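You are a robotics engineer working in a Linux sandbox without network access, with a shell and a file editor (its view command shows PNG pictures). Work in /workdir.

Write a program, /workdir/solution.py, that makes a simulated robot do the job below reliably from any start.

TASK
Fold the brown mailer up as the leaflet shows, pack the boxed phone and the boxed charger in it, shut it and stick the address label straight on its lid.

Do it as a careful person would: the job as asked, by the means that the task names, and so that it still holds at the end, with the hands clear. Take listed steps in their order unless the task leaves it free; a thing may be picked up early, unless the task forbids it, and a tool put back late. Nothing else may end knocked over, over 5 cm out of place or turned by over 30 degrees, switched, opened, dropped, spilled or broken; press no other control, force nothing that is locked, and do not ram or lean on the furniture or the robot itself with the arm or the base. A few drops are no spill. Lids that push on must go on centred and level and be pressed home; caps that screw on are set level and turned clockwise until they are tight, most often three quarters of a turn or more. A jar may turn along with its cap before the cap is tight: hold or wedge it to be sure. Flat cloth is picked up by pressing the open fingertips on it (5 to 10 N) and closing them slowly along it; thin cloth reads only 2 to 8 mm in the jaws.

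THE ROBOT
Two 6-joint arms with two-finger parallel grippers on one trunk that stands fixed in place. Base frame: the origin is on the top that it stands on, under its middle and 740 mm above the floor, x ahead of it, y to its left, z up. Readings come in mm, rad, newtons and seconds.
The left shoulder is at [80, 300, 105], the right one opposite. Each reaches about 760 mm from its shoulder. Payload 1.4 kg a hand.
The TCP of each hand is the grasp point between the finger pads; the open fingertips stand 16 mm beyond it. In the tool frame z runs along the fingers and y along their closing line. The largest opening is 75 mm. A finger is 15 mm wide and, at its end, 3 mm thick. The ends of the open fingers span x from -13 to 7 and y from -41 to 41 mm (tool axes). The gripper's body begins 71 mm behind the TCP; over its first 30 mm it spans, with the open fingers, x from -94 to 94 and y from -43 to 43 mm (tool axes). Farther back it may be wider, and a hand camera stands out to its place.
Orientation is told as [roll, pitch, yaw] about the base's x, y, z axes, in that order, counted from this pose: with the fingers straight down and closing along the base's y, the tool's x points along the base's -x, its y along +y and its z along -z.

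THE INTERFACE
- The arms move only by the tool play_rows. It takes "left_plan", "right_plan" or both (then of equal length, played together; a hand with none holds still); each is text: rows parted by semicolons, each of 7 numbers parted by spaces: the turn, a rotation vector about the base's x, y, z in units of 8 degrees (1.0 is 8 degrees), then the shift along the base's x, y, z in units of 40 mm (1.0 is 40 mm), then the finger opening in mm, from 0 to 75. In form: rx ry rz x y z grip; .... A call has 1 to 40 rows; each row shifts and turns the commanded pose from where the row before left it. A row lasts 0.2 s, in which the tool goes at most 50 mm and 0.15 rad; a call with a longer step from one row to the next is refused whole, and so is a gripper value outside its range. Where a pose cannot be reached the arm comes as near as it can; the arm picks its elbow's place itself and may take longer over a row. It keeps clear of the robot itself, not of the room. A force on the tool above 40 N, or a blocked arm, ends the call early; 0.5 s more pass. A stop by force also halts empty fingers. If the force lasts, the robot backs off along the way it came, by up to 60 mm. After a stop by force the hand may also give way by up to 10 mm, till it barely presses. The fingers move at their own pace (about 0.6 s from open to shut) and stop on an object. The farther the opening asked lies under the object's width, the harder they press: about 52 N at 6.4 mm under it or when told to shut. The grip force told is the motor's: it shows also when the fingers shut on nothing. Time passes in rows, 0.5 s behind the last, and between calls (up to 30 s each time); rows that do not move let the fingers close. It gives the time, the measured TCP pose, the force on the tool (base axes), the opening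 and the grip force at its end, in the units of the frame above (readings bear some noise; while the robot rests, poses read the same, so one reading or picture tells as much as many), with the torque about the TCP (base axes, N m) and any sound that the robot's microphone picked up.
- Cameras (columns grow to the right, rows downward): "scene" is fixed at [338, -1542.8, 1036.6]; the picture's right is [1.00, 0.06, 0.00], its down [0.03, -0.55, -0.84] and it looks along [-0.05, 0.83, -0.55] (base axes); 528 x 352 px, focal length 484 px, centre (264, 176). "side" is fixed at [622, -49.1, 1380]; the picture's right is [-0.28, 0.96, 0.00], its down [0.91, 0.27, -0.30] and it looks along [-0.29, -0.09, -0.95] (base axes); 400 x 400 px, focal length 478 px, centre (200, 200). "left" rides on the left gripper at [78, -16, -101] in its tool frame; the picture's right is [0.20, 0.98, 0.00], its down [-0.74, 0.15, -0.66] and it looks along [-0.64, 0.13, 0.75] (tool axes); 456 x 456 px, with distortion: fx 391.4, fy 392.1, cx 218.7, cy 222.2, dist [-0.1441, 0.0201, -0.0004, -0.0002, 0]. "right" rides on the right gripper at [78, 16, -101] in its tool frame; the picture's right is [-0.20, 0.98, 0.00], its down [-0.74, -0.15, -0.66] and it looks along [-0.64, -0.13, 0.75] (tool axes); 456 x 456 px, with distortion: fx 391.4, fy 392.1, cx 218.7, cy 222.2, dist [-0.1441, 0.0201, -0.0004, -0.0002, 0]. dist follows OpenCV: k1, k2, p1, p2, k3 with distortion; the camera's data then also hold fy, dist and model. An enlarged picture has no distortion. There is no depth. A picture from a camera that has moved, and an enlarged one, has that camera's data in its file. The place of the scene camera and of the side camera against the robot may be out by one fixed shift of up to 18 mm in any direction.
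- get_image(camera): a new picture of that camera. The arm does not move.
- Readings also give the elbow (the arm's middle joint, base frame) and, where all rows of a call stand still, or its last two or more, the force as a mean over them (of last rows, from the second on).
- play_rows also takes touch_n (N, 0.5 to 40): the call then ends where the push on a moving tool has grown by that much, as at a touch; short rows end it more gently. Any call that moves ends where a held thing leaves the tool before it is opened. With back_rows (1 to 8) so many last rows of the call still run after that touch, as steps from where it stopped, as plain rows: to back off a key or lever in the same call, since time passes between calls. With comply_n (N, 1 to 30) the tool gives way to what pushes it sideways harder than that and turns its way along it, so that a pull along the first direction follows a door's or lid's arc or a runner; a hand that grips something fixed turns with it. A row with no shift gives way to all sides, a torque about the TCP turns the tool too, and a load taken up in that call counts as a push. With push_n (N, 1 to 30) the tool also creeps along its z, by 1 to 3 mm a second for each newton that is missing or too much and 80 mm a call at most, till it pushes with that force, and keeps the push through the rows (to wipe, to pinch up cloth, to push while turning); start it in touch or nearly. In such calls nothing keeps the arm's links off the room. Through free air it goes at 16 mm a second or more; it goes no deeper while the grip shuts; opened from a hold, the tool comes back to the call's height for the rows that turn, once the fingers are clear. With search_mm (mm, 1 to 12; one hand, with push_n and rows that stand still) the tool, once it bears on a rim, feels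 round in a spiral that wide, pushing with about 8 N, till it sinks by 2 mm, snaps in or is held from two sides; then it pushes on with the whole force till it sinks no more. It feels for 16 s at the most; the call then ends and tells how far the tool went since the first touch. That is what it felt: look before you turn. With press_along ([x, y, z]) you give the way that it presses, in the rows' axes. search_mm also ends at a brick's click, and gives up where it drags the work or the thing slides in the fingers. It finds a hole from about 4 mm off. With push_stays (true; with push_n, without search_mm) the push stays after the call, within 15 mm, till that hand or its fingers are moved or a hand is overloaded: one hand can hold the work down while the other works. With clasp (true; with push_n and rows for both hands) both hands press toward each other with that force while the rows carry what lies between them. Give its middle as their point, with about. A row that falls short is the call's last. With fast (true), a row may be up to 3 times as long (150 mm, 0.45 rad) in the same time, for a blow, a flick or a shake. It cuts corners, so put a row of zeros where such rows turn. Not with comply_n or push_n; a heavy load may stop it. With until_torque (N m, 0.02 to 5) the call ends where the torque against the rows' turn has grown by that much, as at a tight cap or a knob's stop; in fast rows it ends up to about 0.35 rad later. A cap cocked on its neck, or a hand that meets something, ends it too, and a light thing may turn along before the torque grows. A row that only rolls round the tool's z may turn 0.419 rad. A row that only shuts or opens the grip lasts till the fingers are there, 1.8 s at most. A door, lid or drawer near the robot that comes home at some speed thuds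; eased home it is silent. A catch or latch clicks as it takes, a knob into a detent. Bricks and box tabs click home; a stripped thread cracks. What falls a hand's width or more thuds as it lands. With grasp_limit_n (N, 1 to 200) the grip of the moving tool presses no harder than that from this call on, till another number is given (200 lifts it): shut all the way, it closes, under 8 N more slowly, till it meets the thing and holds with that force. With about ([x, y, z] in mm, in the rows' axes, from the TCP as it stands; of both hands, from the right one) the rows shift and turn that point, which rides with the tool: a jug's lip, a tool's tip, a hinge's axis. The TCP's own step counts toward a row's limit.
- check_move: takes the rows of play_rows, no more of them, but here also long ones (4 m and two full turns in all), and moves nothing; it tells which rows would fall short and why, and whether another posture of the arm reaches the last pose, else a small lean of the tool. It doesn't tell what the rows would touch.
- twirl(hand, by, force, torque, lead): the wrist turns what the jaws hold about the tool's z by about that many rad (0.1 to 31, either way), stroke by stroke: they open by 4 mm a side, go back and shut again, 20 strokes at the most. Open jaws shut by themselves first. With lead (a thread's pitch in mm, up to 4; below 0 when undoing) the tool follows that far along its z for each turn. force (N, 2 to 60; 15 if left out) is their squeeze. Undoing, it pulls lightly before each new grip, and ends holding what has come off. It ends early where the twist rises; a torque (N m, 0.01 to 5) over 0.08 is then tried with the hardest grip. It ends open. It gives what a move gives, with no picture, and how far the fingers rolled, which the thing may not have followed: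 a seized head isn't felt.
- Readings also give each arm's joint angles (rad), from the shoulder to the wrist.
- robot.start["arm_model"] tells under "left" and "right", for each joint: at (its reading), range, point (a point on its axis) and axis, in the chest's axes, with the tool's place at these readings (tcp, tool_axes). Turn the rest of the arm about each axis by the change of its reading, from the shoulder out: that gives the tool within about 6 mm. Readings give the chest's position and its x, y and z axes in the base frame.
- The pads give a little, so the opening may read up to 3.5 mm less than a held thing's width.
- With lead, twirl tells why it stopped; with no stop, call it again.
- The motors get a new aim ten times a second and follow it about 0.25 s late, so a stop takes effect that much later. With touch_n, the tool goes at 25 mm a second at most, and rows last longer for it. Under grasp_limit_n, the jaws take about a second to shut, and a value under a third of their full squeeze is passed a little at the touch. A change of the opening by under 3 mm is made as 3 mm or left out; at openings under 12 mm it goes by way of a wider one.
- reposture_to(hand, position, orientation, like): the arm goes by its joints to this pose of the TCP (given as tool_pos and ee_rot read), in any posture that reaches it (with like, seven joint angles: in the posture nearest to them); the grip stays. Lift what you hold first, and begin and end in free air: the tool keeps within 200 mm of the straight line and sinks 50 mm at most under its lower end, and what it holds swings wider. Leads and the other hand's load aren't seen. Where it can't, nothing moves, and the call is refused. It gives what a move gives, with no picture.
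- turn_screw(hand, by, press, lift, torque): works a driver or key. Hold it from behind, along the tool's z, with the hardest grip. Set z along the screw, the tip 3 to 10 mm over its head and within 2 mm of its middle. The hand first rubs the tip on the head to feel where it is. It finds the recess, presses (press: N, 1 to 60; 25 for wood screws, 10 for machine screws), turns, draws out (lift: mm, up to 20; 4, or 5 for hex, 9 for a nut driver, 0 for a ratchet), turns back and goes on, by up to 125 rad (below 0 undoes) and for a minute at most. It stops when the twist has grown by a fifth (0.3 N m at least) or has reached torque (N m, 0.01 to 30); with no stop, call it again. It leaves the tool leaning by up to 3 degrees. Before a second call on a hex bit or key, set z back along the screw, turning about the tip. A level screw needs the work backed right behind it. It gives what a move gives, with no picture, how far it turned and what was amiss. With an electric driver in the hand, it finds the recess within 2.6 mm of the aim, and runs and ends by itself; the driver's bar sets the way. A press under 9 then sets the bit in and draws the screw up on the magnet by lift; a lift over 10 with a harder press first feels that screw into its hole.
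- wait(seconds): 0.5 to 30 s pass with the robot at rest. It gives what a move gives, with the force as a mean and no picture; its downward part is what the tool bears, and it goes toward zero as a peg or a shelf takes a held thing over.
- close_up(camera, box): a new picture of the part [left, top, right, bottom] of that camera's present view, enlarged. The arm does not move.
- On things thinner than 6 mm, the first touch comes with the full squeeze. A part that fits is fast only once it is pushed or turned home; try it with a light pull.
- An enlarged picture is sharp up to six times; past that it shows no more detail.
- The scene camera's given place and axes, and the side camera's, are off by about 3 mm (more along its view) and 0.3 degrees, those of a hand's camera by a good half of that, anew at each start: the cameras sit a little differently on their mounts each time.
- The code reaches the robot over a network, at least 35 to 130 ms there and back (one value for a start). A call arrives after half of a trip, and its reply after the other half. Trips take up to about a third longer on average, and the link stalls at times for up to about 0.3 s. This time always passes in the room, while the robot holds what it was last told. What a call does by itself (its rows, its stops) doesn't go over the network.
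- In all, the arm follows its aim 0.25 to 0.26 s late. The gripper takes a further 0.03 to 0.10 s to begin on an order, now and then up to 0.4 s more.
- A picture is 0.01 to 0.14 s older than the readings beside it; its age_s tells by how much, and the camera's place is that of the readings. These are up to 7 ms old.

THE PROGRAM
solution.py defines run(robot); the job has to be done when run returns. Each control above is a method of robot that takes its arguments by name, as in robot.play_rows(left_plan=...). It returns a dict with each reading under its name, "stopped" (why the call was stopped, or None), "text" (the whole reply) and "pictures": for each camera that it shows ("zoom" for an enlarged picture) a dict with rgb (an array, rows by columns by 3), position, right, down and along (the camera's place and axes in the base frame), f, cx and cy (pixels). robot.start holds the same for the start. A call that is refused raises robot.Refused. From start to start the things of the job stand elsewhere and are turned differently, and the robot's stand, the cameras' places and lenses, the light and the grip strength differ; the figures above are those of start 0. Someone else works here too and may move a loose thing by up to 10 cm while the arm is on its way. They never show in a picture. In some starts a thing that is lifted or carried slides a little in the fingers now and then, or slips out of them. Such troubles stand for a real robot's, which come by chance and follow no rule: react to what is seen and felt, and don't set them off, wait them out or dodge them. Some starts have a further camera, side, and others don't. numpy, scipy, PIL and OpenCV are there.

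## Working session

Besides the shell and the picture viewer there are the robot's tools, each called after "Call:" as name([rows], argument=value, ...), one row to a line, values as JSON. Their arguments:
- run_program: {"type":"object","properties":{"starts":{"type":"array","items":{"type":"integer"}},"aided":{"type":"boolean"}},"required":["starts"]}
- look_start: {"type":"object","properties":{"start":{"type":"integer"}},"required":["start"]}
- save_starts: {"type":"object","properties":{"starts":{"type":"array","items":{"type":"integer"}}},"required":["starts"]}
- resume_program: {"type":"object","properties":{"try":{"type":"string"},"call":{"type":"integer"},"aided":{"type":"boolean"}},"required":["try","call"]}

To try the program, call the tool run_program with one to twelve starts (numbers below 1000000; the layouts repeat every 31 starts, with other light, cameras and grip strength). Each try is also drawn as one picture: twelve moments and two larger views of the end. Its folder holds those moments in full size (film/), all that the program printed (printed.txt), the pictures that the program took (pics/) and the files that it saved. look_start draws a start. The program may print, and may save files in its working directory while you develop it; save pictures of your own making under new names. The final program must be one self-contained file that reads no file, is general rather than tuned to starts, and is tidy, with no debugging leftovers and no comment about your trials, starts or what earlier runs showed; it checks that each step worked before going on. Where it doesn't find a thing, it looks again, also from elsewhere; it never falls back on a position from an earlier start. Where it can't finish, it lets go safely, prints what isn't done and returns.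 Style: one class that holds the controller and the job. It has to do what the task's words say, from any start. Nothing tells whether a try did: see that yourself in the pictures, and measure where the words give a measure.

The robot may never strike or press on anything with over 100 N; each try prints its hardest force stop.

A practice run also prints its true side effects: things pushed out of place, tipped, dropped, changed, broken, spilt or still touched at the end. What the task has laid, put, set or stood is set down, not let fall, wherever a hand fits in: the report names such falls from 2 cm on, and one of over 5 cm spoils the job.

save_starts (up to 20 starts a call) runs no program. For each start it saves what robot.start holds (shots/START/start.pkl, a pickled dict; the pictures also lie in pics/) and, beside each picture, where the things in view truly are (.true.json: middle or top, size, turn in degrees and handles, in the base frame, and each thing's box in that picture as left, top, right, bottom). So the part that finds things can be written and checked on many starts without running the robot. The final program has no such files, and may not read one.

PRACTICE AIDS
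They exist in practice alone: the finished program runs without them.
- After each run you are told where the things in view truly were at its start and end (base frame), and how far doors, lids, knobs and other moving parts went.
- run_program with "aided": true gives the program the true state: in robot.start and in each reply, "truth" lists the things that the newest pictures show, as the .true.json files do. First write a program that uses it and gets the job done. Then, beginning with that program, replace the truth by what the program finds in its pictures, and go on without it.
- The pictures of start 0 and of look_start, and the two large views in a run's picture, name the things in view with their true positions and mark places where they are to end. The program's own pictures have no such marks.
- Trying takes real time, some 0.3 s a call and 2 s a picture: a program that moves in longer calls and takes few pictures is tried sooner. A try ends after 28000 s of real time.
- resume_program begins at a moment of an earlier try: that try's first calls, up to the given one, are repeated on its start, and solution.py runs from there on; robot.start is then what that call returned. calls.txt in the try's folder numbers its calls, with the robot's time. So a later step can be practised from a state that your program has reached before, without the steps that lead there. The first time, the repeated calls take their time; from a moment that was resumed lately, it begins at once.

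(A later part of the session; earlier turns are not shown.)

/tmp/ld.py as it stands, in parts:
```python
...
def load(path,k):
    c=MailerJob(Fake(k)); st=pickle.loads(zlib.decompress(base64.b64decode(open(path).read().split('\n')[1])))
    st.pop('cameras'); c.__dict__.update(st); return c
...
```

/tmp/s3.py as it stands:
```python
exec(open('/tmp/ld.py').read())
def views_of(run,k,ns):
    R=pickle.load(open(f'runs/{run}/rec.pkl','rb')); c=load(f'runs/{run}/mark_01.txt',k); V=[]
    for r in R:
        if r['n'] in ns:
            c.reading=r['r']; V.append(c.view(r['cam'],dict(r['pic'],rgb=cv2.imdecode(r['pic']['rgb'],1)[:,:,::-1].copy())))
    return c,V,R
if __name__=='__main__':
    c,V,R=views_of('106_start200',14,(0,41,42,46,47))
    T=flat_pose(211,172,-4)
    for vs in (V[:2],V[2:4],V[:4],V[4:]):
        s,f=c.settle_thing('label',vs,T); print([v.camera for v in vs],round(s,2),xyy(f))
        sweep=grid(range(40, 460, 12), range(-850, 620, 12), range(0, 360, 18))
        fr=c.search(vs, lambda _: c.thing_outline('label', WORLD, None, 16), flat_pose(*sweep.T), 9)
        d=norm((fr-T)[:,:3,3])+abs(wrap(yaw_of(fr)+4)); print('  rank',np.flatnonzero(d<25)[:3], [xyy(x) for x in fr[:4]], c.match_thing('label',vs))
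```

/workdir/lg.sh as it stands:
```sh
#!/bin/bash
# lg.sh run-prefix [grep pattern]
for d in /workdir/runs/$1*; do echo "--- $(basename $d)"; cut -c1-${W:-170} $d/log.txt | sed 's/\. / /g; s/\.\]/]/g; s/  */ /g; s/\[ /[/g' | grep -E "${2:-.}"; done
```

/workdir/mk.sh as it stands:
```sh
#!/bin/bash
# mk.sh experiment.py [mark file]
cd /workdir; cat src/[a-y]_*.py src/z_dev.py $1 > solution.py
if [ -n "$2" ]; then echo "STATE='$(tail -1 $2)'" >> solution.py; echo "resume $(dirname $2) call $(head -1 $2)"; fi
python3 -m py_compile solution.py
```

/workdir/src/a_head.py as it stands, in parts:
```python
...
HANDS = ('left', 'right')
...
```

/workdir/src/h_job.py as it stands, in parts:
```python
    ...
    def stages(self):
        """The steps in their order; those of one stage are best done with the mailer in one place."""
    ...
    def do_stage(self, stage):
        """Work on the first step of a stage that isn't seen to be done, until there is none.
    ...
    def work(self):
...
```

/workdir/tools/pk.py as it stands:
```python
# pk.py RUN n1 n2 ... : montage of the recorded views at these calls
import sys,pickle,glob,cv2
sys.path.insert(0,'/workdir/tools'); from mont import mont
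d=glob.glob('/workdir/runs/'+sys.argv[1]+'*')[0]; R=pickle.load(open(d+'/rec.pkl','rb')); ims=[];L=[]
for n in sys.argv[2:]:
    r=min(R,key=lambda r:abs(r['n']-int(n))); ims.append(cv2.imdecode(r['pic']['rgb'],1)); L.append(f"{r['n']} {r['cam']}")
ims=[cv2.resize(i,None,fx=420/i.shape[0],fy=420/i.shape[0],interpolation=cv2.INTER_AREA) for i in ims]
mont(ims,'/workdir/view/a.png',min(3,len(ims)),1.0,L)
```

```bash
cd /workdir; sed -i 's/420/520/g' tools/pk.py; python3 tools/pk.py 109_start244 266 271 282 321 331 338; sed -n 1,140p src/b_arm.py
```

```text
class MailerJob:
    """The controller of both arms, what they see, and the job."""

    def __init__(self, robot):
        self.robot = robot
        self.failures = (RuntimeError, ValueError, LookupError, cv2.error, robot.Refused)
        self.reading = robot.start
        self.arms = {hand: self.arm_geometry(robot.start['arm_model'][hand]) for hand in HANDS}
        self.cameras = dict(robot.start['pictures'])
        self.fixed_cameras = [camera for camera in ('side', 'scene') if camera in self.cameras]
        self.errors = {part: np.zeros(6) for part in (*product(HANDS, ('joints', 'base', 'hand camera')),
                                                      *product(self.fixed_cameras, ['fixed camera']))}
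        self.grip = {hand: np.clip(self.opening(hand), 0, 75) for hand in HANDS}
        self.aim, self.sent, self.heard = {}, {}, ''
        self.anchor(*HANDS)
        self.hand_camera = {hand: inverse(self.read_pose(hand)) @ eye_of(self.cameras[hand]) for hand in HANDS}
        self.sheet = self.flat_sheet()
        self.box, self.edge, self.wall = None, np.inf, self.arms['left'].foot[1] + 120
        self.folds = dict.fromkeys(HINGES, 0.0)
        self.last_seen, self.fast, self.tones, self.backdrop = None, set(), {}, []
        self.things, self.held, self.label_place, self.finished = {}, None, None, set()
        self.random = np.random.default_rng(0)

    # ---------------------------------------------------------------- kinematics

    def arm_geometry(self, model):
        """The arm's axes and links in the posture nearest to the model's that points the tool straight down."""
        chest = np.array(self.reading['chest position'])
        arm = Record(at=np.array(model['at'])[JOINTS], range=np.array(model['range'])[JOINTS].T,
                     point=np.array(model['point'])[JOINTS] + chest, axis=unit(np.array(model['axis'])[JOINTS]))
        home = vec(0, *arm.at[1:3], np.pi - arm.at[1:3].sum(), np.pi / 2, 0)
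        links = self.links(arm, home)
        arm.rest = arm.at
        arm.at, arm.axis, arm.point = home, rotate(links, arm.axis), rotate(links, arm.point) + links[:, :3, 3]
        arm.tool = links[5] @ pose(rotation(rotation_vector(np.array(model['tool_axes']).T)), model['tcp'] + chest)
        arm.foot, wrist = arm.point[0] * [1, 1, 0], vec(*arm.point[5, :2], arm.point[4, 2])
        arm.plane = [complex(x - arm.foot[0], z) for x, _, z in (*arm.point[1:4], wrist)]
        arm.wrist = apply(inverse(arm.tool), wrist)
        arm.sense = np.sign([arm.axis[0, 2], 1, 1, 1, arm.axis[4, 0], arm.axis[5, 2]])
        return arm

    @staticmethod
    def links(arm, joints):
        links = turn(arm.axis * np.degrees(joints - arm.at)[..., None], arm.point)
        for j in range(1, 6):
            links[..., j, :, :] = links[..., j - 1, :, :] @ links[..., j, :, :]
        return links

    def forward(self, hand, joints):
        return self.links(self.arms[hand], joints)[..., 5, :, :] @ self.arms[hand].tool

    def solve(self, hand, target):
        """The joint angles of a pose, and by how many degrees they stay within their ranges."""
        arm = self.arms[hand]
        wrist = apply(target, arm.wrist) - arm.foot
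        heading = np.arctan2(wrist[..., 1], wrist[..., 0])
        axes = target[..., :3, :3] * np.diag(TOOL_DOWN)
        level = (axes[..., 0, :] + 1j * axes[..., 1, :]) * np.exp(-1j * heading)[..., None]
        pitch = np.arctan2(level[..., 2].real, axes[..., 2, 2])
        swing = -np.arcsin(np.clip(level[..., 2].imag, -1, 1))
        spin = np.arctan2(level[..., 0].imag, level[..., 1].imag)
        shoulder, elbow, knuckle, centre = arm.plane
        upper, fore = elbow - shoulder, knuckle - elbow
        span = norm(wrist[..., :2]) + 1j * wrist[..., 2] + (knuckle - centre) * np.exp(-1j * pitch) - shoulder
        cosine = (abs(span) ** 2 - abs(upper) ** 2 - abs(fore) ** 2) / (2 * abs(upper) * abs(fore))
        bend = np.angle(fore / upper) + np.arccos(np.clip(cosine, -1, 1))
        lift = -np.angle(span / (upper + fore * np.exp(-1j * bend)))
        joints = arm.at + arm.sense * vec(heading, lift, bend, pitch - lift - bend, swing, spin)
        low, high = self.limits(hand)
        room = np.degrees(np.minimum(joints - low, high - joints).min(-1))
        return joints, np.min([room, 100 * (0.95 - cosine), self.unfolded(joints)], 0)

    def limits(self, hand):
        return self.arms[hand].range + np.radians(self.errors[hand, 'joints'])

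    @staticmethod
    def unfolded(joints):
        """By how many degrees the elbow may bend further before the hand meets its own arm."""
        return 169 - np.degrees(joints[..., 2] + joints[..., 3] / 2)

    def sag(self, hand, joints):
        """How far the arm's own weight bends each joint beyond its reading."""
        arm = self.arms[hand]
        links, point = self.links(arm, joints), arm.point
        middles = np.array([point[0], (point[1] + point[2]) / 2, (point[2] + point[3]) / 2 + [40, 0, 0], point[4],
                            point[5] + [0, 0, 20], point[5] + [-5, 0, -50]])
        borne = np.triu(np.ones((6, 6))) * vec(0, 1.3, 0.9, 0.45, 0.35, 0.7) * 9.81e-3
        lever = (borne @ (rotate(links, middles) + links[..., :3, 3])
                 - borne.sum(1)[:, None] * (rotate(links, point) + links[..., :3, 3]))
        return SAG_PER_NM * np.cross(lever, rotate(links, arm.axis))[..., 2]

    def correction(self, hand, joints):
        """The motion from where the TCP reads at these joint angles to where it truly is.

        The joints' offsets turn the tool in its resting posture, but don't shift it there.
        """
        arm, offsets = self.arms[hand], np.radians(self.errors[hand, 'joints'])
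        bent, base = joints + offsets + np.radians(self.sag(hand, joints)), BASE_LEAN + self.errors[hand, 'base']
        true, read, true_rest, read_rest = self.forward(hand, np.array([bent, joints, arm.rest + offsets, arm.rest]))
        return shift(base[3:] - (true_rest - read_rest)[:3, 3]) @ turn(base[:3], arm.foot) @ true @ inverse(read)

    # ---------------------------------------------------------------- readings

    def joints(self, hand):
        return np.array(self.reading[hand + '_joint angles'])[JOINTS]

    def read_pose(self, hand):
        axes = Rotation.from_euler('xyz', self.reading[hand + '_ee_rot']).as_matrix()
        return pose(axes @ TOOL_DOWN, self.reading[hand + '_tool_pos'])

    def tool(self, hand):
        return self.correction(hand, self.joints(hand)) @ self.read_pose(hand)

    def tip(self, hand):
        return apply(self.tool(hand), TIP)

    def lag(self, hand):
        return apply(self.aim[hand], TIP) - self.tip(hand)

    def force(self, hand):
        return np.array(self.reading.get(hand + '_mean force', self.reading[hand + '_wrist_force']))

    def opening(self, hand):
        return self.reading[hand + '_gripper_width']

    def take(self, reply):
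        self.reading = reply
        self.heard += ' '.join(re.findall('heard:.*', reply['text']))
        if self.holds_box() and not self.grasps(self.held.hand, self.held.name):
            name, self.held = self.held.name, None
            raise RuntimeError(f'the {name} slipped from the fingers')

    def holds_box(self):
        return self.held and self.held.name != 'label'

    def grasps(self, hand, name):
        return -4.7 < self.opening(hand) - SIZES[name][1] < 4
```

View /workdir/view/a.png

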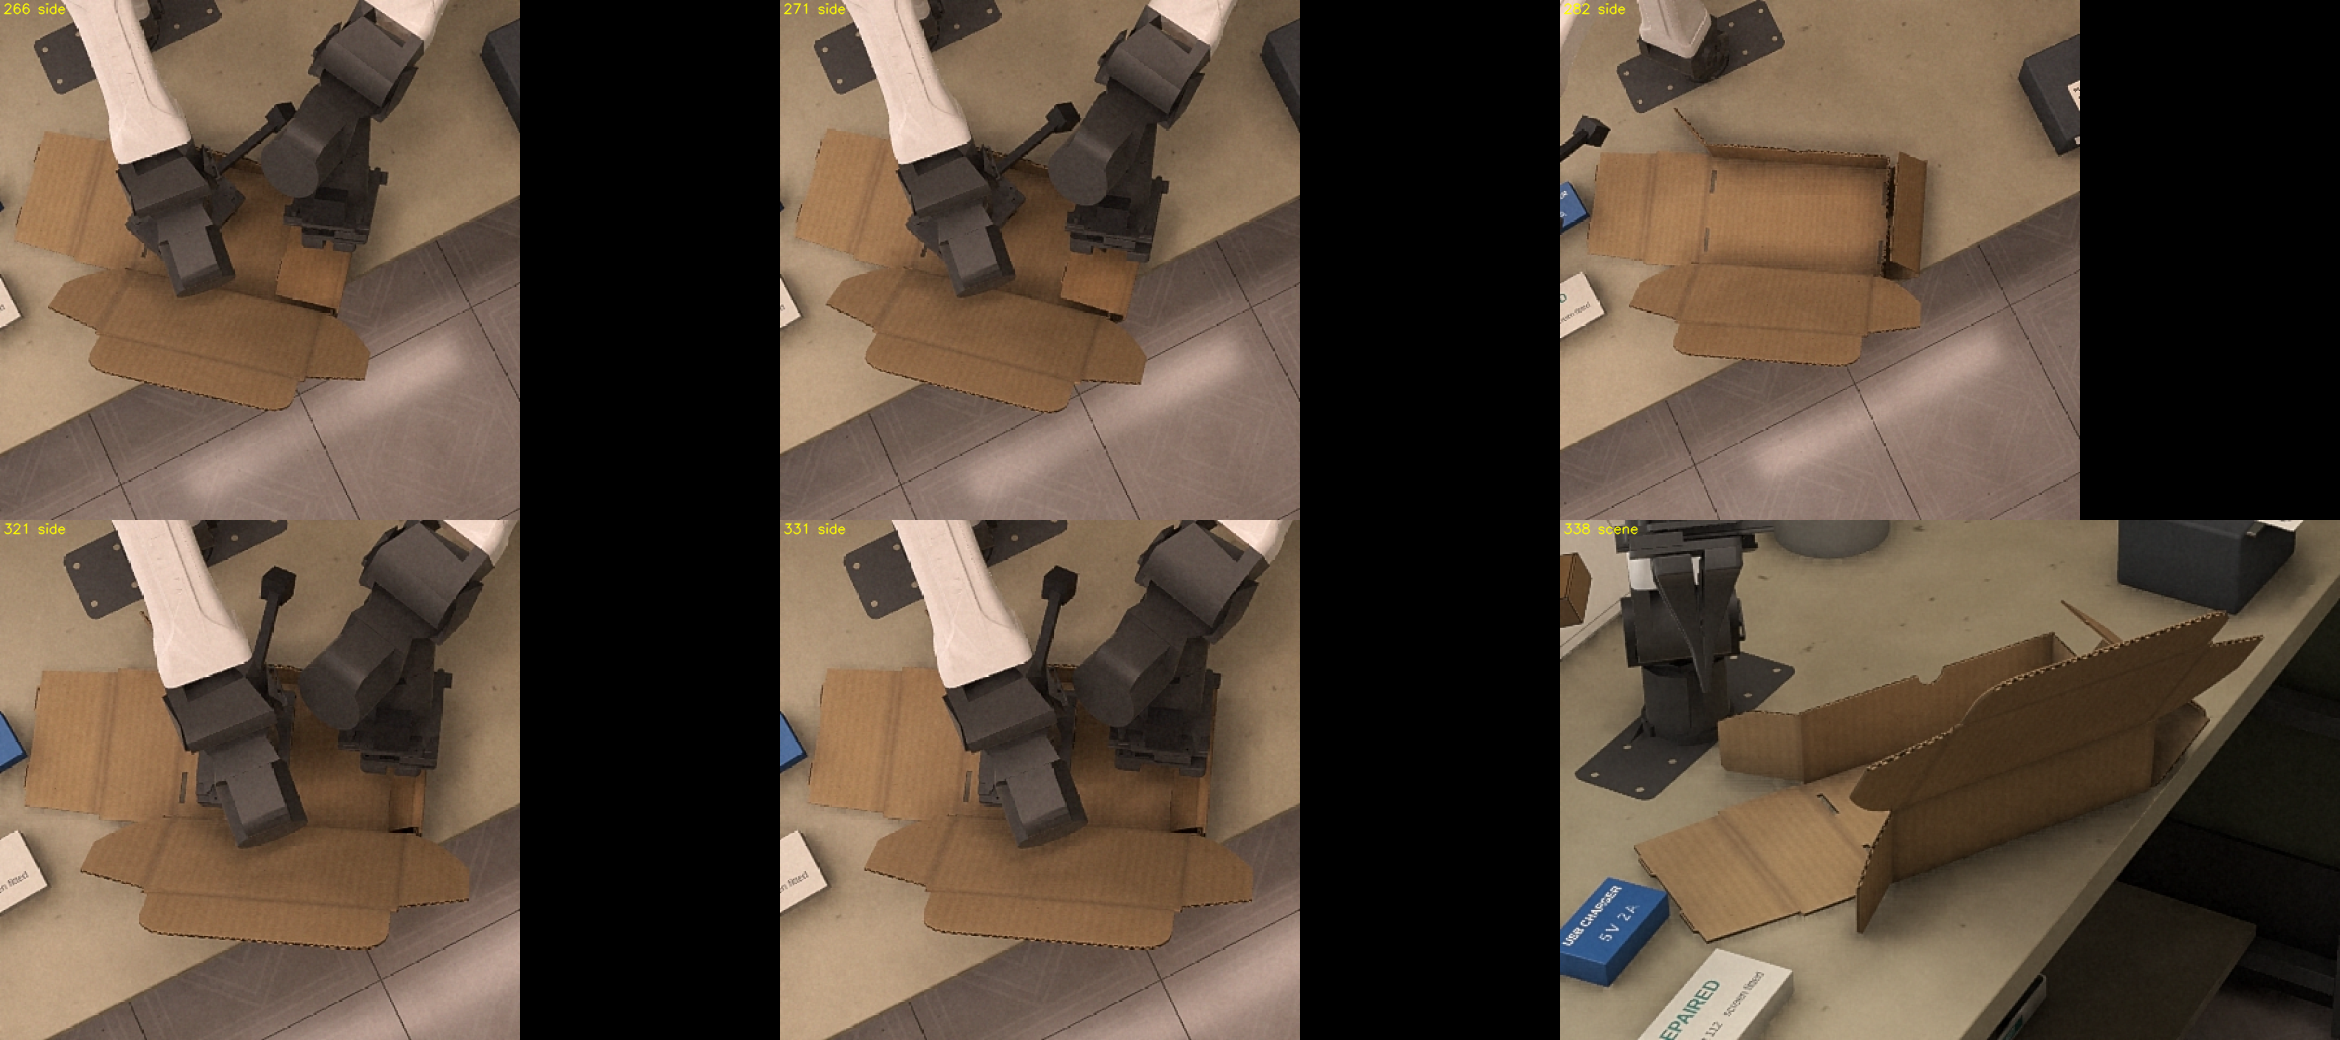

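```bash
cd /workdir; cat > /tmp/t2.py <<'E'
exec(open('/tmp/s3.py').read().split("if __name__")[0])
np.set_printoptions(precision=1,suppress=True,linewidth=200)
import glob,sys
for run in sorted(glob.glob('runs/109_*')):
    R=pickle.load(open(f'{run}/rec.pkl','rb')); c=load(f'{run}/mark_01.txt',0)
    print(run[5:], *[f"{h[0]} j{c.errors[h,'joints']} b{c.errors[h,'base']}" for h in HANDS])
E
python3 /tmp/t2.py | sed 's/  */ /g'; grep -n "DOUBTS" -A3 src/a_head.py; cat > dev/y6.py <<'E'
PEEK=1; TRIES=1; LAST=7
def exp(c):
    c.k=6; c.step=None; c.work()
E
./mk.sh dev/y6.py runs/109_start244/mark_07.txt; sed -n '/def stages/,$p' src/h_job.py
```

```text
109_start222 l j[ 0.1 -0.2 -0.6 -1.7 1.5 -1.5] b[-0. -0.1 -0. -0.2 0.1 1.1] r j[-0.1 -0.2 -0.2 -1.7 -0.1 1. ] b[-0. 0.1 -0. 0.3 -0.2 -0.1]
109_start231 l j[ 0. -0.3 -0.4 1.3 0.8 1.5] b[-0.1 -0.1 -0. -0.3 0. 2.1] r j[-0.1 -0.4 -0.1 0.5 -0.8 1.7] b[-0. 0. -0. 0.4 0. -0.9]
109_start232 l j[-0.2 -0.3 -0. 2. -0.7 0.3] b[ 0.1 -0.1 0. -0.3 -0.5 -0. ] r j[-0.1 -0. 0.2 -0.4 0.6 -0.2] b[-0. -0. 0. 0.3 0.4 -0.4]
109_start233 l j[-0.1 -0. -0.5 3.8 -0.6 1.5] b[-0.1 0. -0. 0.2 -1.1 1.4] r j[ 0.1 0.2 -0.5 -2.4 0.6 1.4] b[ 0. 0.1 0. -0.2 0.9 0. ]
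109_start234 l j[ 0.6 -0.1 -0.5 1.6 3. -0.7] b[ 0. -0.1 -0. -1.1 0.1 1.6] r j[-0. -0.3 -0.4 -2.8 -1.2 -2.5] b[-0.1 -0.1 -0. 1.1 -0.1 0.2]
109_start241 l j[-0.1 -0.3 -0.4 -1.2 0.6 -3.7] b[ 0. -0. -0. -0.5 -1.2 1.8] r j[-0.2 -0.1 -0.2 -1.4 -1.2 0.2] b[ 0. -0. 0. 0.5 1.1 0.4]
109_start242 l j[ 0.1 -0.3 -0.1 2.1 1. 2.5] b[-0. -0.1 -0. -1. -0.7 1.5] r j[-0.6 0.1 -0.4 -2.3 -2.9 -0.4] b[-0.1 0. -0. 1. 0.4 -0.8]
109_start243 l j[-0.4 -0.4 -0.6 2.7 -1. -0.8] b[-0.1 -0. 0. 0.1 -0.9 1.7] r j[-0.1 -0.4 0.2 -1.3 -2.1 -3.1] b[-0.1 0.1 0. -0. 0.9 -0.1]
109_start244 l j[-0.4 -0.8 0.1 -1.2 -1.3 1.3] b[-0. 0. 0. 0.3 -0.7 0.6] r j[-0.2 -0. -0.4 -1.9 -1. -4. ] b[-0. 0.1 -0. -0.2 0.4 0. ]
109_start245 l j[-0.1 -0.1 -0.4 0.1 0. 2.1] b[-0. -0. -0. -0.5 -1.4 2.7] r j[-0.4 -0.1 -0.4 -2.1 -1.5 -0.2] b[-0. 0. 0. 0.5 1.5 -1. ]
109_start246 l j[ 0. -0.3 -0.5 -2.3 0.1 1.2] b[-0. 0. -0. -0.1 -1.2 1.2] r j[-0.3 -0.3 0. 0.2 -1.2 2.9] b[ 0. 0. 0. 0.2 1.3 -0.6]
109_start247 l j[-0.6 -0.4 0. -3.2 -1.3 1.1] b[ 0.1 -0. 0. 0.5 -0. -0.3] r j[ 0. -0.2 -0.2 -1.2 0.9 -3.1] b[ 0. 0. 0. -0.4 0.1 0.1]
33:DOUBTS = {'joints': (0.3, 0.4, 0.6, 2.3, 1.2, 2.3), 'base': (0.1, 0.1, 0.01, 1.2, 1.2, 1.2),
34-          'hand camera': (0.2, 0.2, 0.2, 1.7, 1.7, 1.7), 'fixed camera': (0.3, 0.3, 0.3, 12, 12, 12)}
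35-GIVE_PER_N = 0.3
36-# Costs of a way to do a step: one that is taken without a search for a better place, and one that is never taken.
resume runs/109_start244 call 205
    def stages(self):
        """The steps in their order; those of one stage are best done with the mailer in one place."""
        def step(name, ways, done, run=self.follow, weight=5, thing=None):
            return Record(name=name, ways=lambda: list(ways()), done=done, run=run, weight=weight, thing=thing,
                          tries=0, moves=0)

        def fold(name, ways, hinge, least, weight=5, covered=lambda: False):
            new = step(name, ways, lambda: self.folds[hinge] > least - 3 * new.tries or covered(), weight=weight)
            return new

        yield [fold('raise the front wall', self.front_ways, 'front', 54)]
        yield [fold('raise the back wall', self.back_ways, 'back', 45),
               *[fold(f'crease the {WALLS[end]} wall', partial(self.crease_ways, end), WALLS[end], 83, 3 + 2 * end)
                 for end in (-1, 1)]]
        boxes, costs, _ = self.carries()
        for side in sorted(SIDES, key=lambda side: min(costs + self.outlook([*self.side_ways(side)], boxes, 9))):
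            yield [*[fold(f'fold a {WALLS[end]} ear in', partial(self.ear_ways, end, side), (WALLS[end] + ' ear', side),
                          75, covered=lambda: self.folds['outer', side] > 25) for end in SIDES],
                   step('roll a side wall in', partial(self.side_ways, side), lambda: ('inner', side) in self.fast,
                        partial(self.roll, side), 9)]
        yield [fold('fold the flap', self.flap_ways, 'flap', 54),
               *[fold('fold a wing', partial(self.wing_ways, side), ('wing', side), 80) for side in SIDES]]
        yield [*[step(f'pack the {name}', partial(self.pack_ways, name), partial(self.finished.issuperset, [name]),
                      partial(self.pack, name), 9, name) for name in ('phone', 'charger')],
               step('shut the lid', self.shut_ways, lambda: self.is_shut(self.folds), weight=12),
               step('stick the label on', self.label_ways, lambda: self.label_place is not None, self.label, 20,
                    'label'),
               step('press the label down', self.rub_ways, lambda: 'rubbing' in self.finished, weight=0)]

    def attempt(self, step, later):
        """Make one try at a step and look at the outcome, or else find what it needs or move the mailer for it."""
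        if step.thing and step.thing not in self.things and not self.held:
            step.tries += 2
            return self.find_again(step.thing)
        ways = [self.held.way] if self.held else step.ways()
        task = self.best_task(ways, self.box, 5)
        cost = task.cost + np.min([self.prospect(later, self.box[None], margin) for margin in (5, 9)])
        if cost > GOOD * (1 + step.moves) and step.moves < 6:
            bring = self.find_place(ways, later, min(cost, 2 * HOPELESS))
            if bring:
                step.moves += 1
                return bring()
        require(task.cost < HOPELESS, 'the arms find no way to do it')
        step.run(task)
        self.look(task.way.skip)
        step.tries += 1

    def back_off(self):
        """Draw back each hand that is at the mailer or at a thing."""
        self.anchor(*HANDS)
        for hand in HANDS:
            if gaps(self.balls_now(hand)[:4], self.surroundings()).min() < 20:
                self.withdraw(hand, 50)

    def do_stage(self, stage):
        """Work on the first step of a stage that isn't seen to be done, until there is none.

        After a setback, the work goes on only once the mailer has been seen again.
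        """
        setbacks, unsure = [], False
        while todo := [step for step in stage if not step.done()] or stage[-1:] * unsure:
            require(todo[0].tries < 6, f'cannot {todo[0].name}: six tries failed')
            require(len(setbacks) < 8, f'cannot {todo[0].name}: {setbacks and setbacks[-1]}')
            try:
                if unsure:
                    self.back_off()
                    self.look(HINGES)
                else:
                    self.attempt(todo[0], todo[1:])
                unsure = False
            except self.failures as failure:
                setbacks.append(failure)
                unsure = True

    def let_go(self):
        """Put a held thing back where it was taken from, and take both hands clear."""
        self.back_off()
        if self.held:
            hand, origin = self.held.hand, self.held.origin
            self.travel(hand, raised(origin, 60))
            self.move(hand, origin, step=6)
            self.held = None
            self.move(hand, grip=self.opening(hand) + 15)
            self.withdraw(hand, 60)

    def undone(self):
        straight = 'rubbing' in self.finished and abs(wrap(yaw_of(self.label_place), 180)) < 6
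        parts = {'folding the mailer': all(('inner', side) in self.fast for side in SIDES),
                 'packing the phone': 'phone' in self.finished, 'packing the charger': 'charger' in self.finished,
                 'shutting the mailer': self.is_shut(self.folds), 'sticking the label on straight': straight}
        return [part for part, done in parts.items() if not done]

    def work(self):
        try:
            self.survey()
            for stage in self.stages():
                self.do_stage(stage)
        except Exception as failure:
            print(f'Giving up: {failure}.')
            with suppress(*self.failures):
                self.let_go()
        if self.undone():
            print(f'Not done: {", ".join(self.undone())}.')


def run(robot):
    MailerJob(robot).work()
```

```bash
cd /workdir; cat > dev/y6.py <<'E'
PEEK=1; TRIES=1; LAST=7
def exp(c):
    c.k=6; c.step=None
    S=[s for s in c.stages() if s[-1].name.startswith('roll') and s[-1].run.args[0]==-1][0]
    c.do_stage(S[-1:])
E
./mk.sh dev/y6.py runs/109_start244/mark_07.txt
```

```text
resume runs/109_start244 call 205
```

Call:
resume_program(try="runs/109_start244", call=205, aided=true)

```text
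start 244: the program ran to its end; ended at 617 s after 83 calls; force stops 0; side effects: none; picture: runs/110_start244/film.png
truly, at the start (base frame, mm): brown mailer middle [271.0, -250.0, 2.0], turned 60.0 degrees; boxed phone middle [275.0, -595.0, 9.0], turned 94.0 degrees; brown mailer inside top [268.0, -248.0, 3.0], turned 60.0 degrees; boxed charger middle [164.0, -541.0, 10.0], turned 96.0 degrees; address label middle [354.0, 88.0, 75.0], turned 89.0 degrees; brown mailer front wall middle [357.0, -298.0, 2.0], turned to 0.0 degrees (shut 90.0, open 0.0); brown mailer right front ear middle [422.0, -180.0, 2.0], turned to -0.0 degrees (shut 90.0, open 0.0); brown mailer left front ear middle [289.0, -415.0, 2.0], turned to -0.0 degrees (shut 90.0, open 0.0); brown mailer right outer wall middle [340.0, -128.0, 2.0], turned to 0.0 degrees (shut 90.0, open 0.0); brown mailer right wall top middle [358.0, -97.0, 2.0], turned to 0.0 degrees (shut 90.0, open 0.0); label feeder middle [316.0, 89.0, 38.0], turned 89.0 degrees; brown mailer left outer wall middle [202.0, -371.0, 2.0], turned to 0.0 degrees (shut 90.0, open 0.0); brown mailer right inner wall middle [374.0, -67.0, 2.0], turned to 0.0 degrees (shut 90.0, open 0.0); brown mailer back wall middle [186.0, -201.0, 2.0], turned to -0.0 degrees (shut 90.0, open 0.0); brown mailer left wall top middle [185.0, -402.0, 2.0], turned to 0.0 degrees (shut 90.0, open 0.0); brown mailer right back ear middle [254.0, -85.0, 2.0], turned to 0.0 degrees (shut 90.0, open 0.0)
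truly, at the end (base frame, mm): brown mailer middle [323.0, -277.0, 2.0], turned -127.0 degrees; boxed phone middle [275.0, -595.0, 9.0], turned 94.0 degrees; boxed charger middle [164.0, -541.0, 10.0], turned 96.0 degrees; address label middle [354.0, 88.0, 75.0], turned 89.0 degrees; brown mailer right lid wing middle [334.0, -437.0, 120.0], turned to 0.1 degrees (shut 90.0, open 0.0); label feeder middle [316.0, 89.0, 38.0], turned 89.0 degrees; brown mailer right back ear middle [315.0, -431.0, 31.0], turned to -41.4 degrees (shut 90.0, open 0.0); brown mailer tuck flap middle [448.0, -372.0, 196.0], turned to -1.2 degrees (shut 90.0, open 0.0); brown mailer right inner wall middle [196.0, -443.0, 2.0], turned to -0.1 degrees (shut 90.0, open 0.0); brown mailer right wall top middle [217.0, -416.0, 2.0], turned to -0.1 degrees (shut 90.0, open 0.0); brown mailer lid middle [406.0, -341.0, 119.0], turned to -31.4 degrees (shut 90.0, open 0.0); brown mailer right outer wall middle [238.0, -388.0, 2.0], turned to 0.1 degrees (shut 90.0, open 0.0); brown mailer right front ear middle [177.0, -324.0, 32.0], turned to -44.9 degrees (shut 90.0, open 0.0); brown mailer back wall middle [377.0, -318.0, 33.0], turned to 87.7 degrees (shut 90.0, open 0.0); brown mailer front wall middle [271.0, -237.0, 33.0], turned to 91.1 degrees (shut 90.0, open 0.0); brown mailer left lid wing middle [480.0, -245.0, 120.0], turned to 0.2 degrees (shut 90.0, open 0.0)
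truly, parts that move: brown mailer front wall turns from 90 (shut) to 0 (open) degrees: 0 at the start, 0 to 161.9 on the way, 91.1 at the end; brown mailer right front ear turns from 90 (shut) to 0 (open) degrees: -0 at the start, -78.9 to -0 on the way, -44.9 at the end; brown mailer left front ear turns from 90 (shut) to 0 (open) degrees: -0 at the start, -78.9 to 155.8 on the way, 89.6 at the end; brown mailer right outer wall turns from 90 (shut) to 0 (open) degrees: 0 at the start, 0 to 0.9 on the way, 0.1 at the end; brown mailer right wall top turns from 90 (shut) to 0 (open) degrees: 0 at the start, -0.1 to 0 on the way, -0.1 at the end; brown mailer left outer wall turns from 90 (shut) to 0 (open) degrees: 0 at the start, 0 to 90.4 on the way, 89.6 at the end; brown mailer right inner wall turns from 90 (shut) to 0 (open) degrees: 0 at the start, -0.1 to 0 on the way, -0.1 at the end; brown mailer back wall turns from 90 (shut) to 0 (open) degrees: -0 at the start, -0 to 159.6 on the way, 87.7 at the end
```

```bash
cd /workdir; W=220 ./lg.sh 110; sed -n '/def move/,/def strain/p' src/b_arm.py; sed -n '/^def stop/,/^class/p' src/a_head.py
```

```text
--- 110_start244
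== 7 roll a side wall in #206 481s
#206 481s carry r[72 25 36] to [326 -249 -168]
 T#219 499s [322 -253 -168] err [1 2 -0] front=90
#219 499s carry r[72 -25 36] to [326 -279 142]
 T#231 524s [323 -276 143] back=81
#231 524s do l cost 1.0/0.0 hold [30 40 7] z [0 0 -1]
 hold F [0.9 -3 20.9]
 #246 564s s16 l[14 -104 74] lag[8 -3 -5] F[-7 0 3] w57 box[-1 3 -0] front=92 o-=90 back=88 r-=33 i-=11 be-=90
 #250 567s s17 l[14 -98 65] lag[7 -7 -10] F[-2 0 4] w42 r-=56
 #254 570s s18 l[14 -100 61] lag[8 -7 -14] F[-1 -2 8] w27 box[-1 3 -0] r-=68 i-=9
 >> #255 572s stopped in row 2 (left hand): the held thing left the tool
 #259 576s s19 l[13 -100 59] lag[7 -6 -21] F[8 -9 17] w20 box[-1 3 -0] r-=72 i-=26
 >> #260 578s stopped in row 2 (left hand): the held thing left the tool
 #268 592s s20 l[13 -99 35] lag[11 -9 -17] F[1 -2 13] w25 box[-1 3 -0] fe-=90 r-=99 i-=54
 >> #269 594s stopped in row 5 (left hand): the held thing left the tool
 #273 597s s21 l[12 -97 29] lag[7 -5 -2] F[0 -0 -0] w23 box[-1 3 -0] i-=62
 >> #280 604s heard: click, click
 #282 606s s22 l[16 -105 19] lag[-1 -1 -0] F[1 -1 3] w24 box[-1 3 -0] r-=80 i-=99
 T#288 617s [323 -277 143] back=88 fe-=90 be-=90 o-=90 r-=80 i-=99
EXC KeyboardInterrupt() exp:2117>do_stage:1928>attempt:2102>attempt:1903>roll:1618>follow:2089
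end #288 617s real 167 cpu 10
    def move(self, hand, *path, grip=None, step=10.0, rest=0, both=False, **options):
        """Take a hand through poses in rows of `step` mm, and return whether it got to the end.

        `grip` is an opening to take at once, or a list of openings to reach along with the poses. With `both`, the
        other hand goes along as if the two were one body.
        """
        path, other = path or [self.aim[hand]], inverse(self.aim[hand]) @ self.aim[OTHER[hand]]
        grips = np.broadcast_to(self.grip[hand] if grip is None else grip, len(path))
        rows = [(self.aim[hand], self.grip[hand] if np.ndim(grip) else grips[0])]
        for target, opening in zip(path, grips):
            last, was = rows[-1]
            distance, angle = norm((target - last)[:3, 3]), norm(rotation_vector(target @ inverse(last)))
            parts = np.linspace(0, 1, int(max(distance / step, angle / min(7, step))) + 2)[1:]
            rows += zip(between(last, target, parts), was + parts * (opening - was))
        rows = rows[1:] + rows[-1:] * rest
        for first in range(0, len(rows), 40):
            plans = {hand + '_plan': ';'.join(self.row(hand, *row) for row in rows[first:first + 40])}
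            if both:
                plans[OTHER[hand] + '_plan'] = ';'.join(self.row(OTHER[hand], target @ other, opening)
                                                        for target, opening in rows[first:first + 40])
            self.take(self.robot.play_rows(**plans, **options))
            if self.reading['stopped'] or 'out of reach' in self.reading['text']:
                self.anchor(hand)
                slipped = re.search(r'row (\d+).*left the tool', self.reading['text'])
                if not slipped:
                    return False
                poses, openings = zip(*rows[first + int(slipped[1]):] or rows[-1:])
                return self.move(hand, *poses, grip=openings, step=1.2 * step, **options)
        return True

    def nudge(self, hand, offset, **options):
        return self.move(hand, shift(offset) @ self.aim[hand], **options)

    def strain(self, hand, goal, most, grip=None, within=2.5):
def stop(place, axes, give=(0, 0, 0), folds=None, opening=0.0, point=TIP, firm=0.0, then=None):
    """Where a point of the tool is to be in the mailer's frame, while the mailer has these folds.

    `give` holds the turns about the tool's own axes that count as little. A `firm` stop is made slowly, with the
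    command up to that far ahead of the loaded tool. `then` is called with the task once the tool is there.
    """
    return Record(place=np.array(place, float), axes=axes, give=np.array(give, float), folds=folds or {},
                  opening=opening, point=np.array(point, float), firm=firm, then=then)


def astride(first, second, axes, **more):
    """A stop with a fingertip at each of two points, to which the tool tilts from its given axes."""
    span = second - first
    tilt = np.cross(unit(span * (1, 1, 0)), (0, 0, 1)) * bearing(vec(norm(span[:2]), span[2]))
    return stop((first + second) / 2, rotation(tilt) @ axes, (0, 12, 0), opening=min(75, norm(span)), **more)


def brace(spot, play=(20, 40), axes=None, force=21, skip=(), start=0):
    """How the other hand holds the mailer from a given stop on: within `play` of a spot, with one of some axes."""
    if axes is None:
        axes = tool_axes(*grid(range(0, 360, 30), (0, 12, 24, 36), (-14, 0, 14)).T)
    return Record(spot=vec(*spot), play=vec(*play, 0), axes=axes, force=force, skip=skip, start=start)


def way(stops, skip=(), hold=None, cost=0.0, result=None, hands=HANDS, fetch=None, until=None, loose=False):
    """One way to do a step: a hand's stops, the panels that it may touch, and the folds that it should leave.

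    The stops from `until` on are only planned: they must stay possible, but wait for a new look. A `loose` way
    doesn't hold the mailer, which may then slide or rock toward its front.
    """
    return Record(stops=stops, skip=skip, hold=hold, cost=cost, result=result or {}, hands=hands, fetch=fetch,
                  until=until, loose=loose)


def eye_of(picture):
    return pose(np.array([picture['right'], picture['down'], picture['along']]).T, picture['position'])


def require(condition, failure):
    if not condition:
        raise RuntimeError(failure)


def six_numbers(matrix):
    return np.r_[rotation_vector(matrix), matrix[:3, 3]]


def from_six(numbers):
    return pose(rotation(numbers[:3]), numbers[3:])


def along_lines(corners, spacing):
    """Evenly spaced points on a chain of lines, and the lines' directions there."""
    corners = vec(*np.transpose(corners), 0)
    pairs = [(a + (b - a) * (k + 0.5) / count, unit(b - a)) for a, b in zip(corners, corners[1:])
             for count in [int(round(norm(b - a) / spacing))] for k in range(count)]
    return np.swapaxes(pairs, 0, 1)


def hidden(eye, rays, balls):
    """Whether each ray from an eye meets a ball."""
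    distance = norm(balls[..., :3] - eye)
    width = np.where(distance > 1.5 * balls[..., 3], (balls[..., 3] + 5) / distance, 0)
    return (unit(balls[..., :3] - eye) @ unit(rays).T > np.sqrt(short_of(width ** 2, 1))[..., None]).any(-2)


# This hold stands in the rising lid's way, which bends the lid back and leaves the mailer open to the hands.
LID_BRACE = brace((33, 0, 7), (5, 30), pitched_axes(*grid(SIDES, (0, 12), [14]).T), skip=BACK)
```

```bash
cd /workdir; grep -l " s19 " runs/*/log.txt | tail -8; for f in $(grep -l " s22 " runs/*/log.txt | tail -7); do echo $f; grep -E " s(16|17|18|19|20|21) " $f | sed 's/\. / /g; s/\.\]/]/g; s/  */ /g; s/\[ /[/g' | cut -c1-130 | tail -12; done | tail -70; grep -c "latch \[" runs/10[1-9]*/log.txt | grep -v ":0"
```

```text
runs/066_start2/log.txt
runs/066_start28/log.txt
runs/066_start3/log.txt
runs/069_start2/log.txt
runs/070_start2/log.txt
runs/075_start2/log.txt
runs/081_start0/log.txt
runs/110_start244/log.txt
runs/069_start2/log.txt
 #225 512s s16 r[15 89 52] lag[2 5 -4] F[2 0 5] w46 fe+=99 r+=71 i+=31 be+=98
 #228 514s s17 r[15 93 41] lag[3 6 -3] F[-0 -1 1] w41 fe+=94 o+=90 i+=57 be+=94
 #230 515s s18 r[15 95 31] lag[2 6 -2] F[-2 1 4] w33 fe+=89 o+=88 i+=78 be+=89
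 #232 517s s19 r[15 96 14] lag[1 6 -1] F[-3 1 1] w28 r+=67 i+=95
 #236 520s s20 r[17 100 20] lag[-2 3 2] F[3 -1 -4] w16 back=83 i+=106
 #240 523s s21 r[19 105 25] lag[-5 1 5] F[0 1 -10] w9 box[4 1 -1] fe-=-38 o+=90 r+=65 i+=115 TILT
runs/070_start2/log.txt
 #222 510s s16 r[15 103 74] lag[1 6 -5] F[2 -2 2] w57 back=90 fe+=97 o+=90 r+=36 i+=12 be+=90
 #224 512s s17 r[14 93 62] lag[2 5 -4] F[-1 3 3] w54 r+=62
 #226 513s s18 r[14 91 51] lag[2 3 -3] F[-2 4 4] w49 r+=70 i+=33
 #228 514s s19 r[14 92 41] lag[2 3 -2] F[-2 2 4] w40 r+=81 i+=46
 #230 516s s20 r[15 96 31] lag[2 3 -1] F[-2 2 1] w32 fe+=93 r+=98 i+=49
 #232 518s s21 r[15 96 16] lag[2 4 -2] F[-0 1 4] w29 fe+=90 i+=61
 #319 692s s16 l[14 -104 74] lag[7 -7 -9] F[-3 -0 3] w57 o-=90 r-=34 i-=12 be-=90 back=89
 #321 694s s17 l[15 -94 61] lag[5 -5 -7] F[2 -3 1] w54 r-=64
 #323 696s s18 l[15 -89 51] lag[5 -5 -5] F[5 -3 2] w48 r-=89 i-=10
 #326 698s s19 l[14 -92 41] lag[6 -6 -6] F[-2 0 4] w40 r-=99 i-=25
 #330 701s s20 l[13 -95 30] lag[10 -9 -4] F[-4 3 1] w32 i-=48
 #333 704s s21 l[15 -97 16] lag[8 -9 -8] F[-2 2 10] w27 i-=60
runs/081_start0/log.txt
 #294 705s s16 l[13 -102 75] lag[5 -6 -8] F[-4 0 3] w57 fe-=94 o-=90 r-=34 i-=12
 #296 707s s17 l[14 -94 63] lag[5 -4 -8] F[3 -3 2] w54 r-=60
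 #298 708s s18 l[14 -89 51] lag[5 -4 -6] F[5 -2 2] w48 r-=88
 #302 711s s19 l[13 -92 41] lag[9 -9 -7] F[-6 3 5] w41 r-=99 i-=24
 #305 713s s20 l[14 -95 29] lag[9 -9 -7] F[-2 3 4] w31 i-=49
 #308 716s s21 l[14 -98 15] lag[7 -9 -9] F[-2 2 9] w28 i-=60
runs/082_start9/log.txt
 #328 786s s21 r[14 96 15] lag[2 7 -1] F[3 -1 3] w29 fe+=92 o+=90 back=91 r+=98 i+=62 be+=90
runs/083_start0/log.txt
 #305 715s s21 l[17 -99 13] lag[2 -5 -2] F[1 0 1] w28 fe-=90 o-=89 r-=93 i-=69 be-=90
runs/110_start244/log.txt
 #246 564s s16 l[14 -104 74] lag[8 -3 -5] F[-7 0 3] w57 box[-1 3 -0] front=92 o-=90 back=88 r-=33 i-=11 be-=90
 #250 567s s17 l[14 -98 65] lag[7 -7 -10] F[-2 0 4] w42 r-=56
 #254 570s s18 l[14 -100 61] lag[8 -7 -14] F[-1 -2 8] w27 box[-1 3 -0] r-=68 i-=9
 #259 576s s19 l[13 -100 59] lag[7 -6 -21] F[8 -9 17] w20 box[-1 3 -0] r-=72 i-=26
 #268 592s s20 l[13 -99 35] lag[11 -9 -17] F[1 -2 13] w25 box[-1 3 -0] fe-=90 r-=99 i-=54
 #273 597s s21 l[12 -97 29] lag[7 -5 -2] F[0 -0 -0] w23 box[-1 3 -0] i-=62
runs/106_start202/log.txt:1
runs/109_start232/log.txt:1
runs/109_start242/log.txt:1
runs/109_start244/log.txt:6
runs/109_start246/log.txt:1
```

```bash
cd /workdir; for d in runs/10[3-9]_*; do n=$(awk '/^== /{p=($3=="roll")} p' $d/log.txt | grep -c " do "); s=$(awk '/^== /{p=($3=="roll")} p' $d/log.txt | grep -c "passed its limit"); m=$(awk '/^== /{p=($3=="roll")} p' $d/log.txt | grep -c "left the tool"); r=$(grep -c "^== .* roll" $d/log.txt); echo -n "${d:5}:$r/$n/$s/$m "; done; echo; sed -n 40,94p src/a_head.py
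```

```text
103_start162:0/0/0/0 104_start162:0/0/0/0 105_start162:0/0/0/0 106_start195:2/2/0/3 106_start197:2/2/0/2 106_start199:2/2/1/2 106_start200:1/1/0/3 106_start201:2/2/0/6 106_start202:2/3/1/2 106_start203:2/2/0/6 106_start204:2/2/0/4 106_start205:2/2/0/2 106_start206:2/2/0/7 106_start208:2/2/0/6 106_start209:2/2/0/5 107_start204:0/0/0/0 108_start204:0/0/0/0 109_start222:2/2/0/2 109_start231:2/2/0/3 109_start232:2/2/0/4 109_start233:2/2/0/3 109_start234:2/2/0/3 109_start241:2/2/0/3 109_start242:2/2/1/3 109_start243:2/2/0/5 109_start244:1/6/10/0 109_start245:2/2/0/5 109_start246:2/2/0/4 109_start247:2/2/0/4 
FINGER = np.array([(1, 2, 12, 4), (-2, 3, -2, 7), (0, 6, -18, 8), (-24, 5, -18, 6), (-2, 10, -36, 10),
                   (-24, 10, -36, 10), (-44, 8, -36, 8), (-6, 14, -58, 13), (-32, 14, -58, 13), (-58, 14, -60, 13),
                   (-84, 14, -64, 12)], float)
PALM = np.array([(x, y, -83, 13) for x in (-5, -31, -57, -83) for y in (-31, 31)]
                + [(-44, 0, z, 30) for z in (-100, -125, -150, -175)]
                + [(-82, 0, -105, 17), (-5, 0, -88, 15)] + [(x, 0, -119, 10) for x in (12, 32, 52)], float)
HAND_CAMERA = (83.0, 16.0, -112.0, 18.0)

SIZES = {'phone': (135.0, 56.0, 18.0), 'charger': (80.0, 46.0, 20.0), 'feeder': (118.0, 120.0, 75.0),
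         'label': (90.0, 60.0, 75.0), 'stuck label': (90.0, 60.0, 66.0)}
LABEL_ON_FEEDER, LABEL_ASIDE = 38.0, 20.0
PEEL = [(5, 0, 12), (5, 0, 27), (15, 0, 47), (35, 0, 70)]

CARD = 3.0
# Each panel: parent, a point of its crease, the axis that folds it inward, and its outline in the flat blank.
PANELS = {
    'floor': (None, None, None, [(66.4, 108.2), (-66.4, 108.2), (-66.4, -108.2), (66.4, -108.2)]),
    'front': ('floor', (66.4, 0), (0, -1), [(66.4, -105), (129.3, -105), (129.3, -11), (119, -4), (119, 4),
                                            (129.3, 11), (129.3, 105), (66.4, 105)]),
    'back': ('floor', (-66.4, 0), (0, 1), [(-66.4, 105), (-129.3, 105), (-129.3, -105), (-66.4, -105)]),
    'lid': ('back', (-129.3, 0), (0, 1), [(-129.3, 97), (-259, 97), (-259, -97), (-129.3, -97)]),
    'flap': ('lid', (-259, 0), (0, 1), [(-259, 92.5), (-296, 92.5), (-310, 86), (-315.7, 72),
                                        (-315.7, -72), (-310, -86), (-296, -92.5), (-259, -92.5)]),
}
EAR = [(69.3, 104.8), (127, 104.8), (125, 141.7), (111.3, 167), (69.3, 167)]
INNER_END = [(60.7, 238.5), (47, 238.5), (46, 241.5), (24, 241.5), (23, 238.5)]
for sign in SIDES:
    PANELS.update({(part, sign): (parent, (0, sign * crease), (sign, 0), [(x, sign * y) for x, y in outline][::sign])
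                   for part, parent, crease, outline in (
        ('front ear', 'front', 104.8, EAR),
        ('back ear', 'back', 104.8, [(-x, y) for x, y in EAR[::-1]]),
        ('wing', 'lid', 96.4, [(-132.4, 96.4), (-134, 105), (-138, 114.6), (-146, 124), (-157, 133),
                               (-186, 150.7), (-233, 150.7), (-252, 96.4)]),
        ('outer', 'floor', 108.2, [(67.9, 108.2), (67.9, 171.2), (-67.9, 171.2), (-67.9, 108.2)]),
        ('rim', ('outer', sign), 171.2, [(63.6, 171.2), (63.6, 178), (-63.6, 178), (-63.6, 171.2)]),
        ('inner', ('rim', sign), 178.0, [(63.6, 178), *INNER_END, *[(-x, y) for x, y in INNER_END[::-1]],
                                         (-63.6, 178)]))})
HINGES = list(PANELS)[1:]
RANGES = {'front': (0, 140), 'back': (0, 120), 'lid': (-60, 92), 'flap': (-60, 125), 'front ear': (-80, 140),
          'back ear': (-80, 140), 'wing': (-15, 140), 'outer': (0, 90), 'rim': (0, 99), 'inner': (0, 110)}
LEAST, MOST = np.transpose([(-np.inf, np.inf)] * 3 + [RANGES.get(name) or RANGES[name[0]] for name in HINGES])
WALLS = {1: 'front', -1: 'back'}
LID = ['lid', 'flap', ('wing', 1), ('wing', -1)]
SHUT = {'lid': 90, 'flap': 90}
FRONT = ['front', ('front ear', 1), ('front ear', -1)]
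BACK = ['back', ('back ear', 1), ('back ear', -1), *LID]

# Steps of colour across an edge, as weights of the logarithms of red, green and blue that make them about one.
BRIGHT = np.full(3, 1 / 3)
BROWN = np.array([1.5, -1.0, -0.5]) / 0.2
TEAL = np.array([-1.0, 1.0, 0.0]) / 0.3
BLUE = np.array([-1.0, 0.0, 1.0]) / 0.6
CREAM = BRIGHT / 0.6 + np.array([0.5, 0.5, -1.0]) / 0.25
# The top of each thing: lines with its inside to their left, the step of colour across them, and whether the sides
# below them have the top's colour.
```

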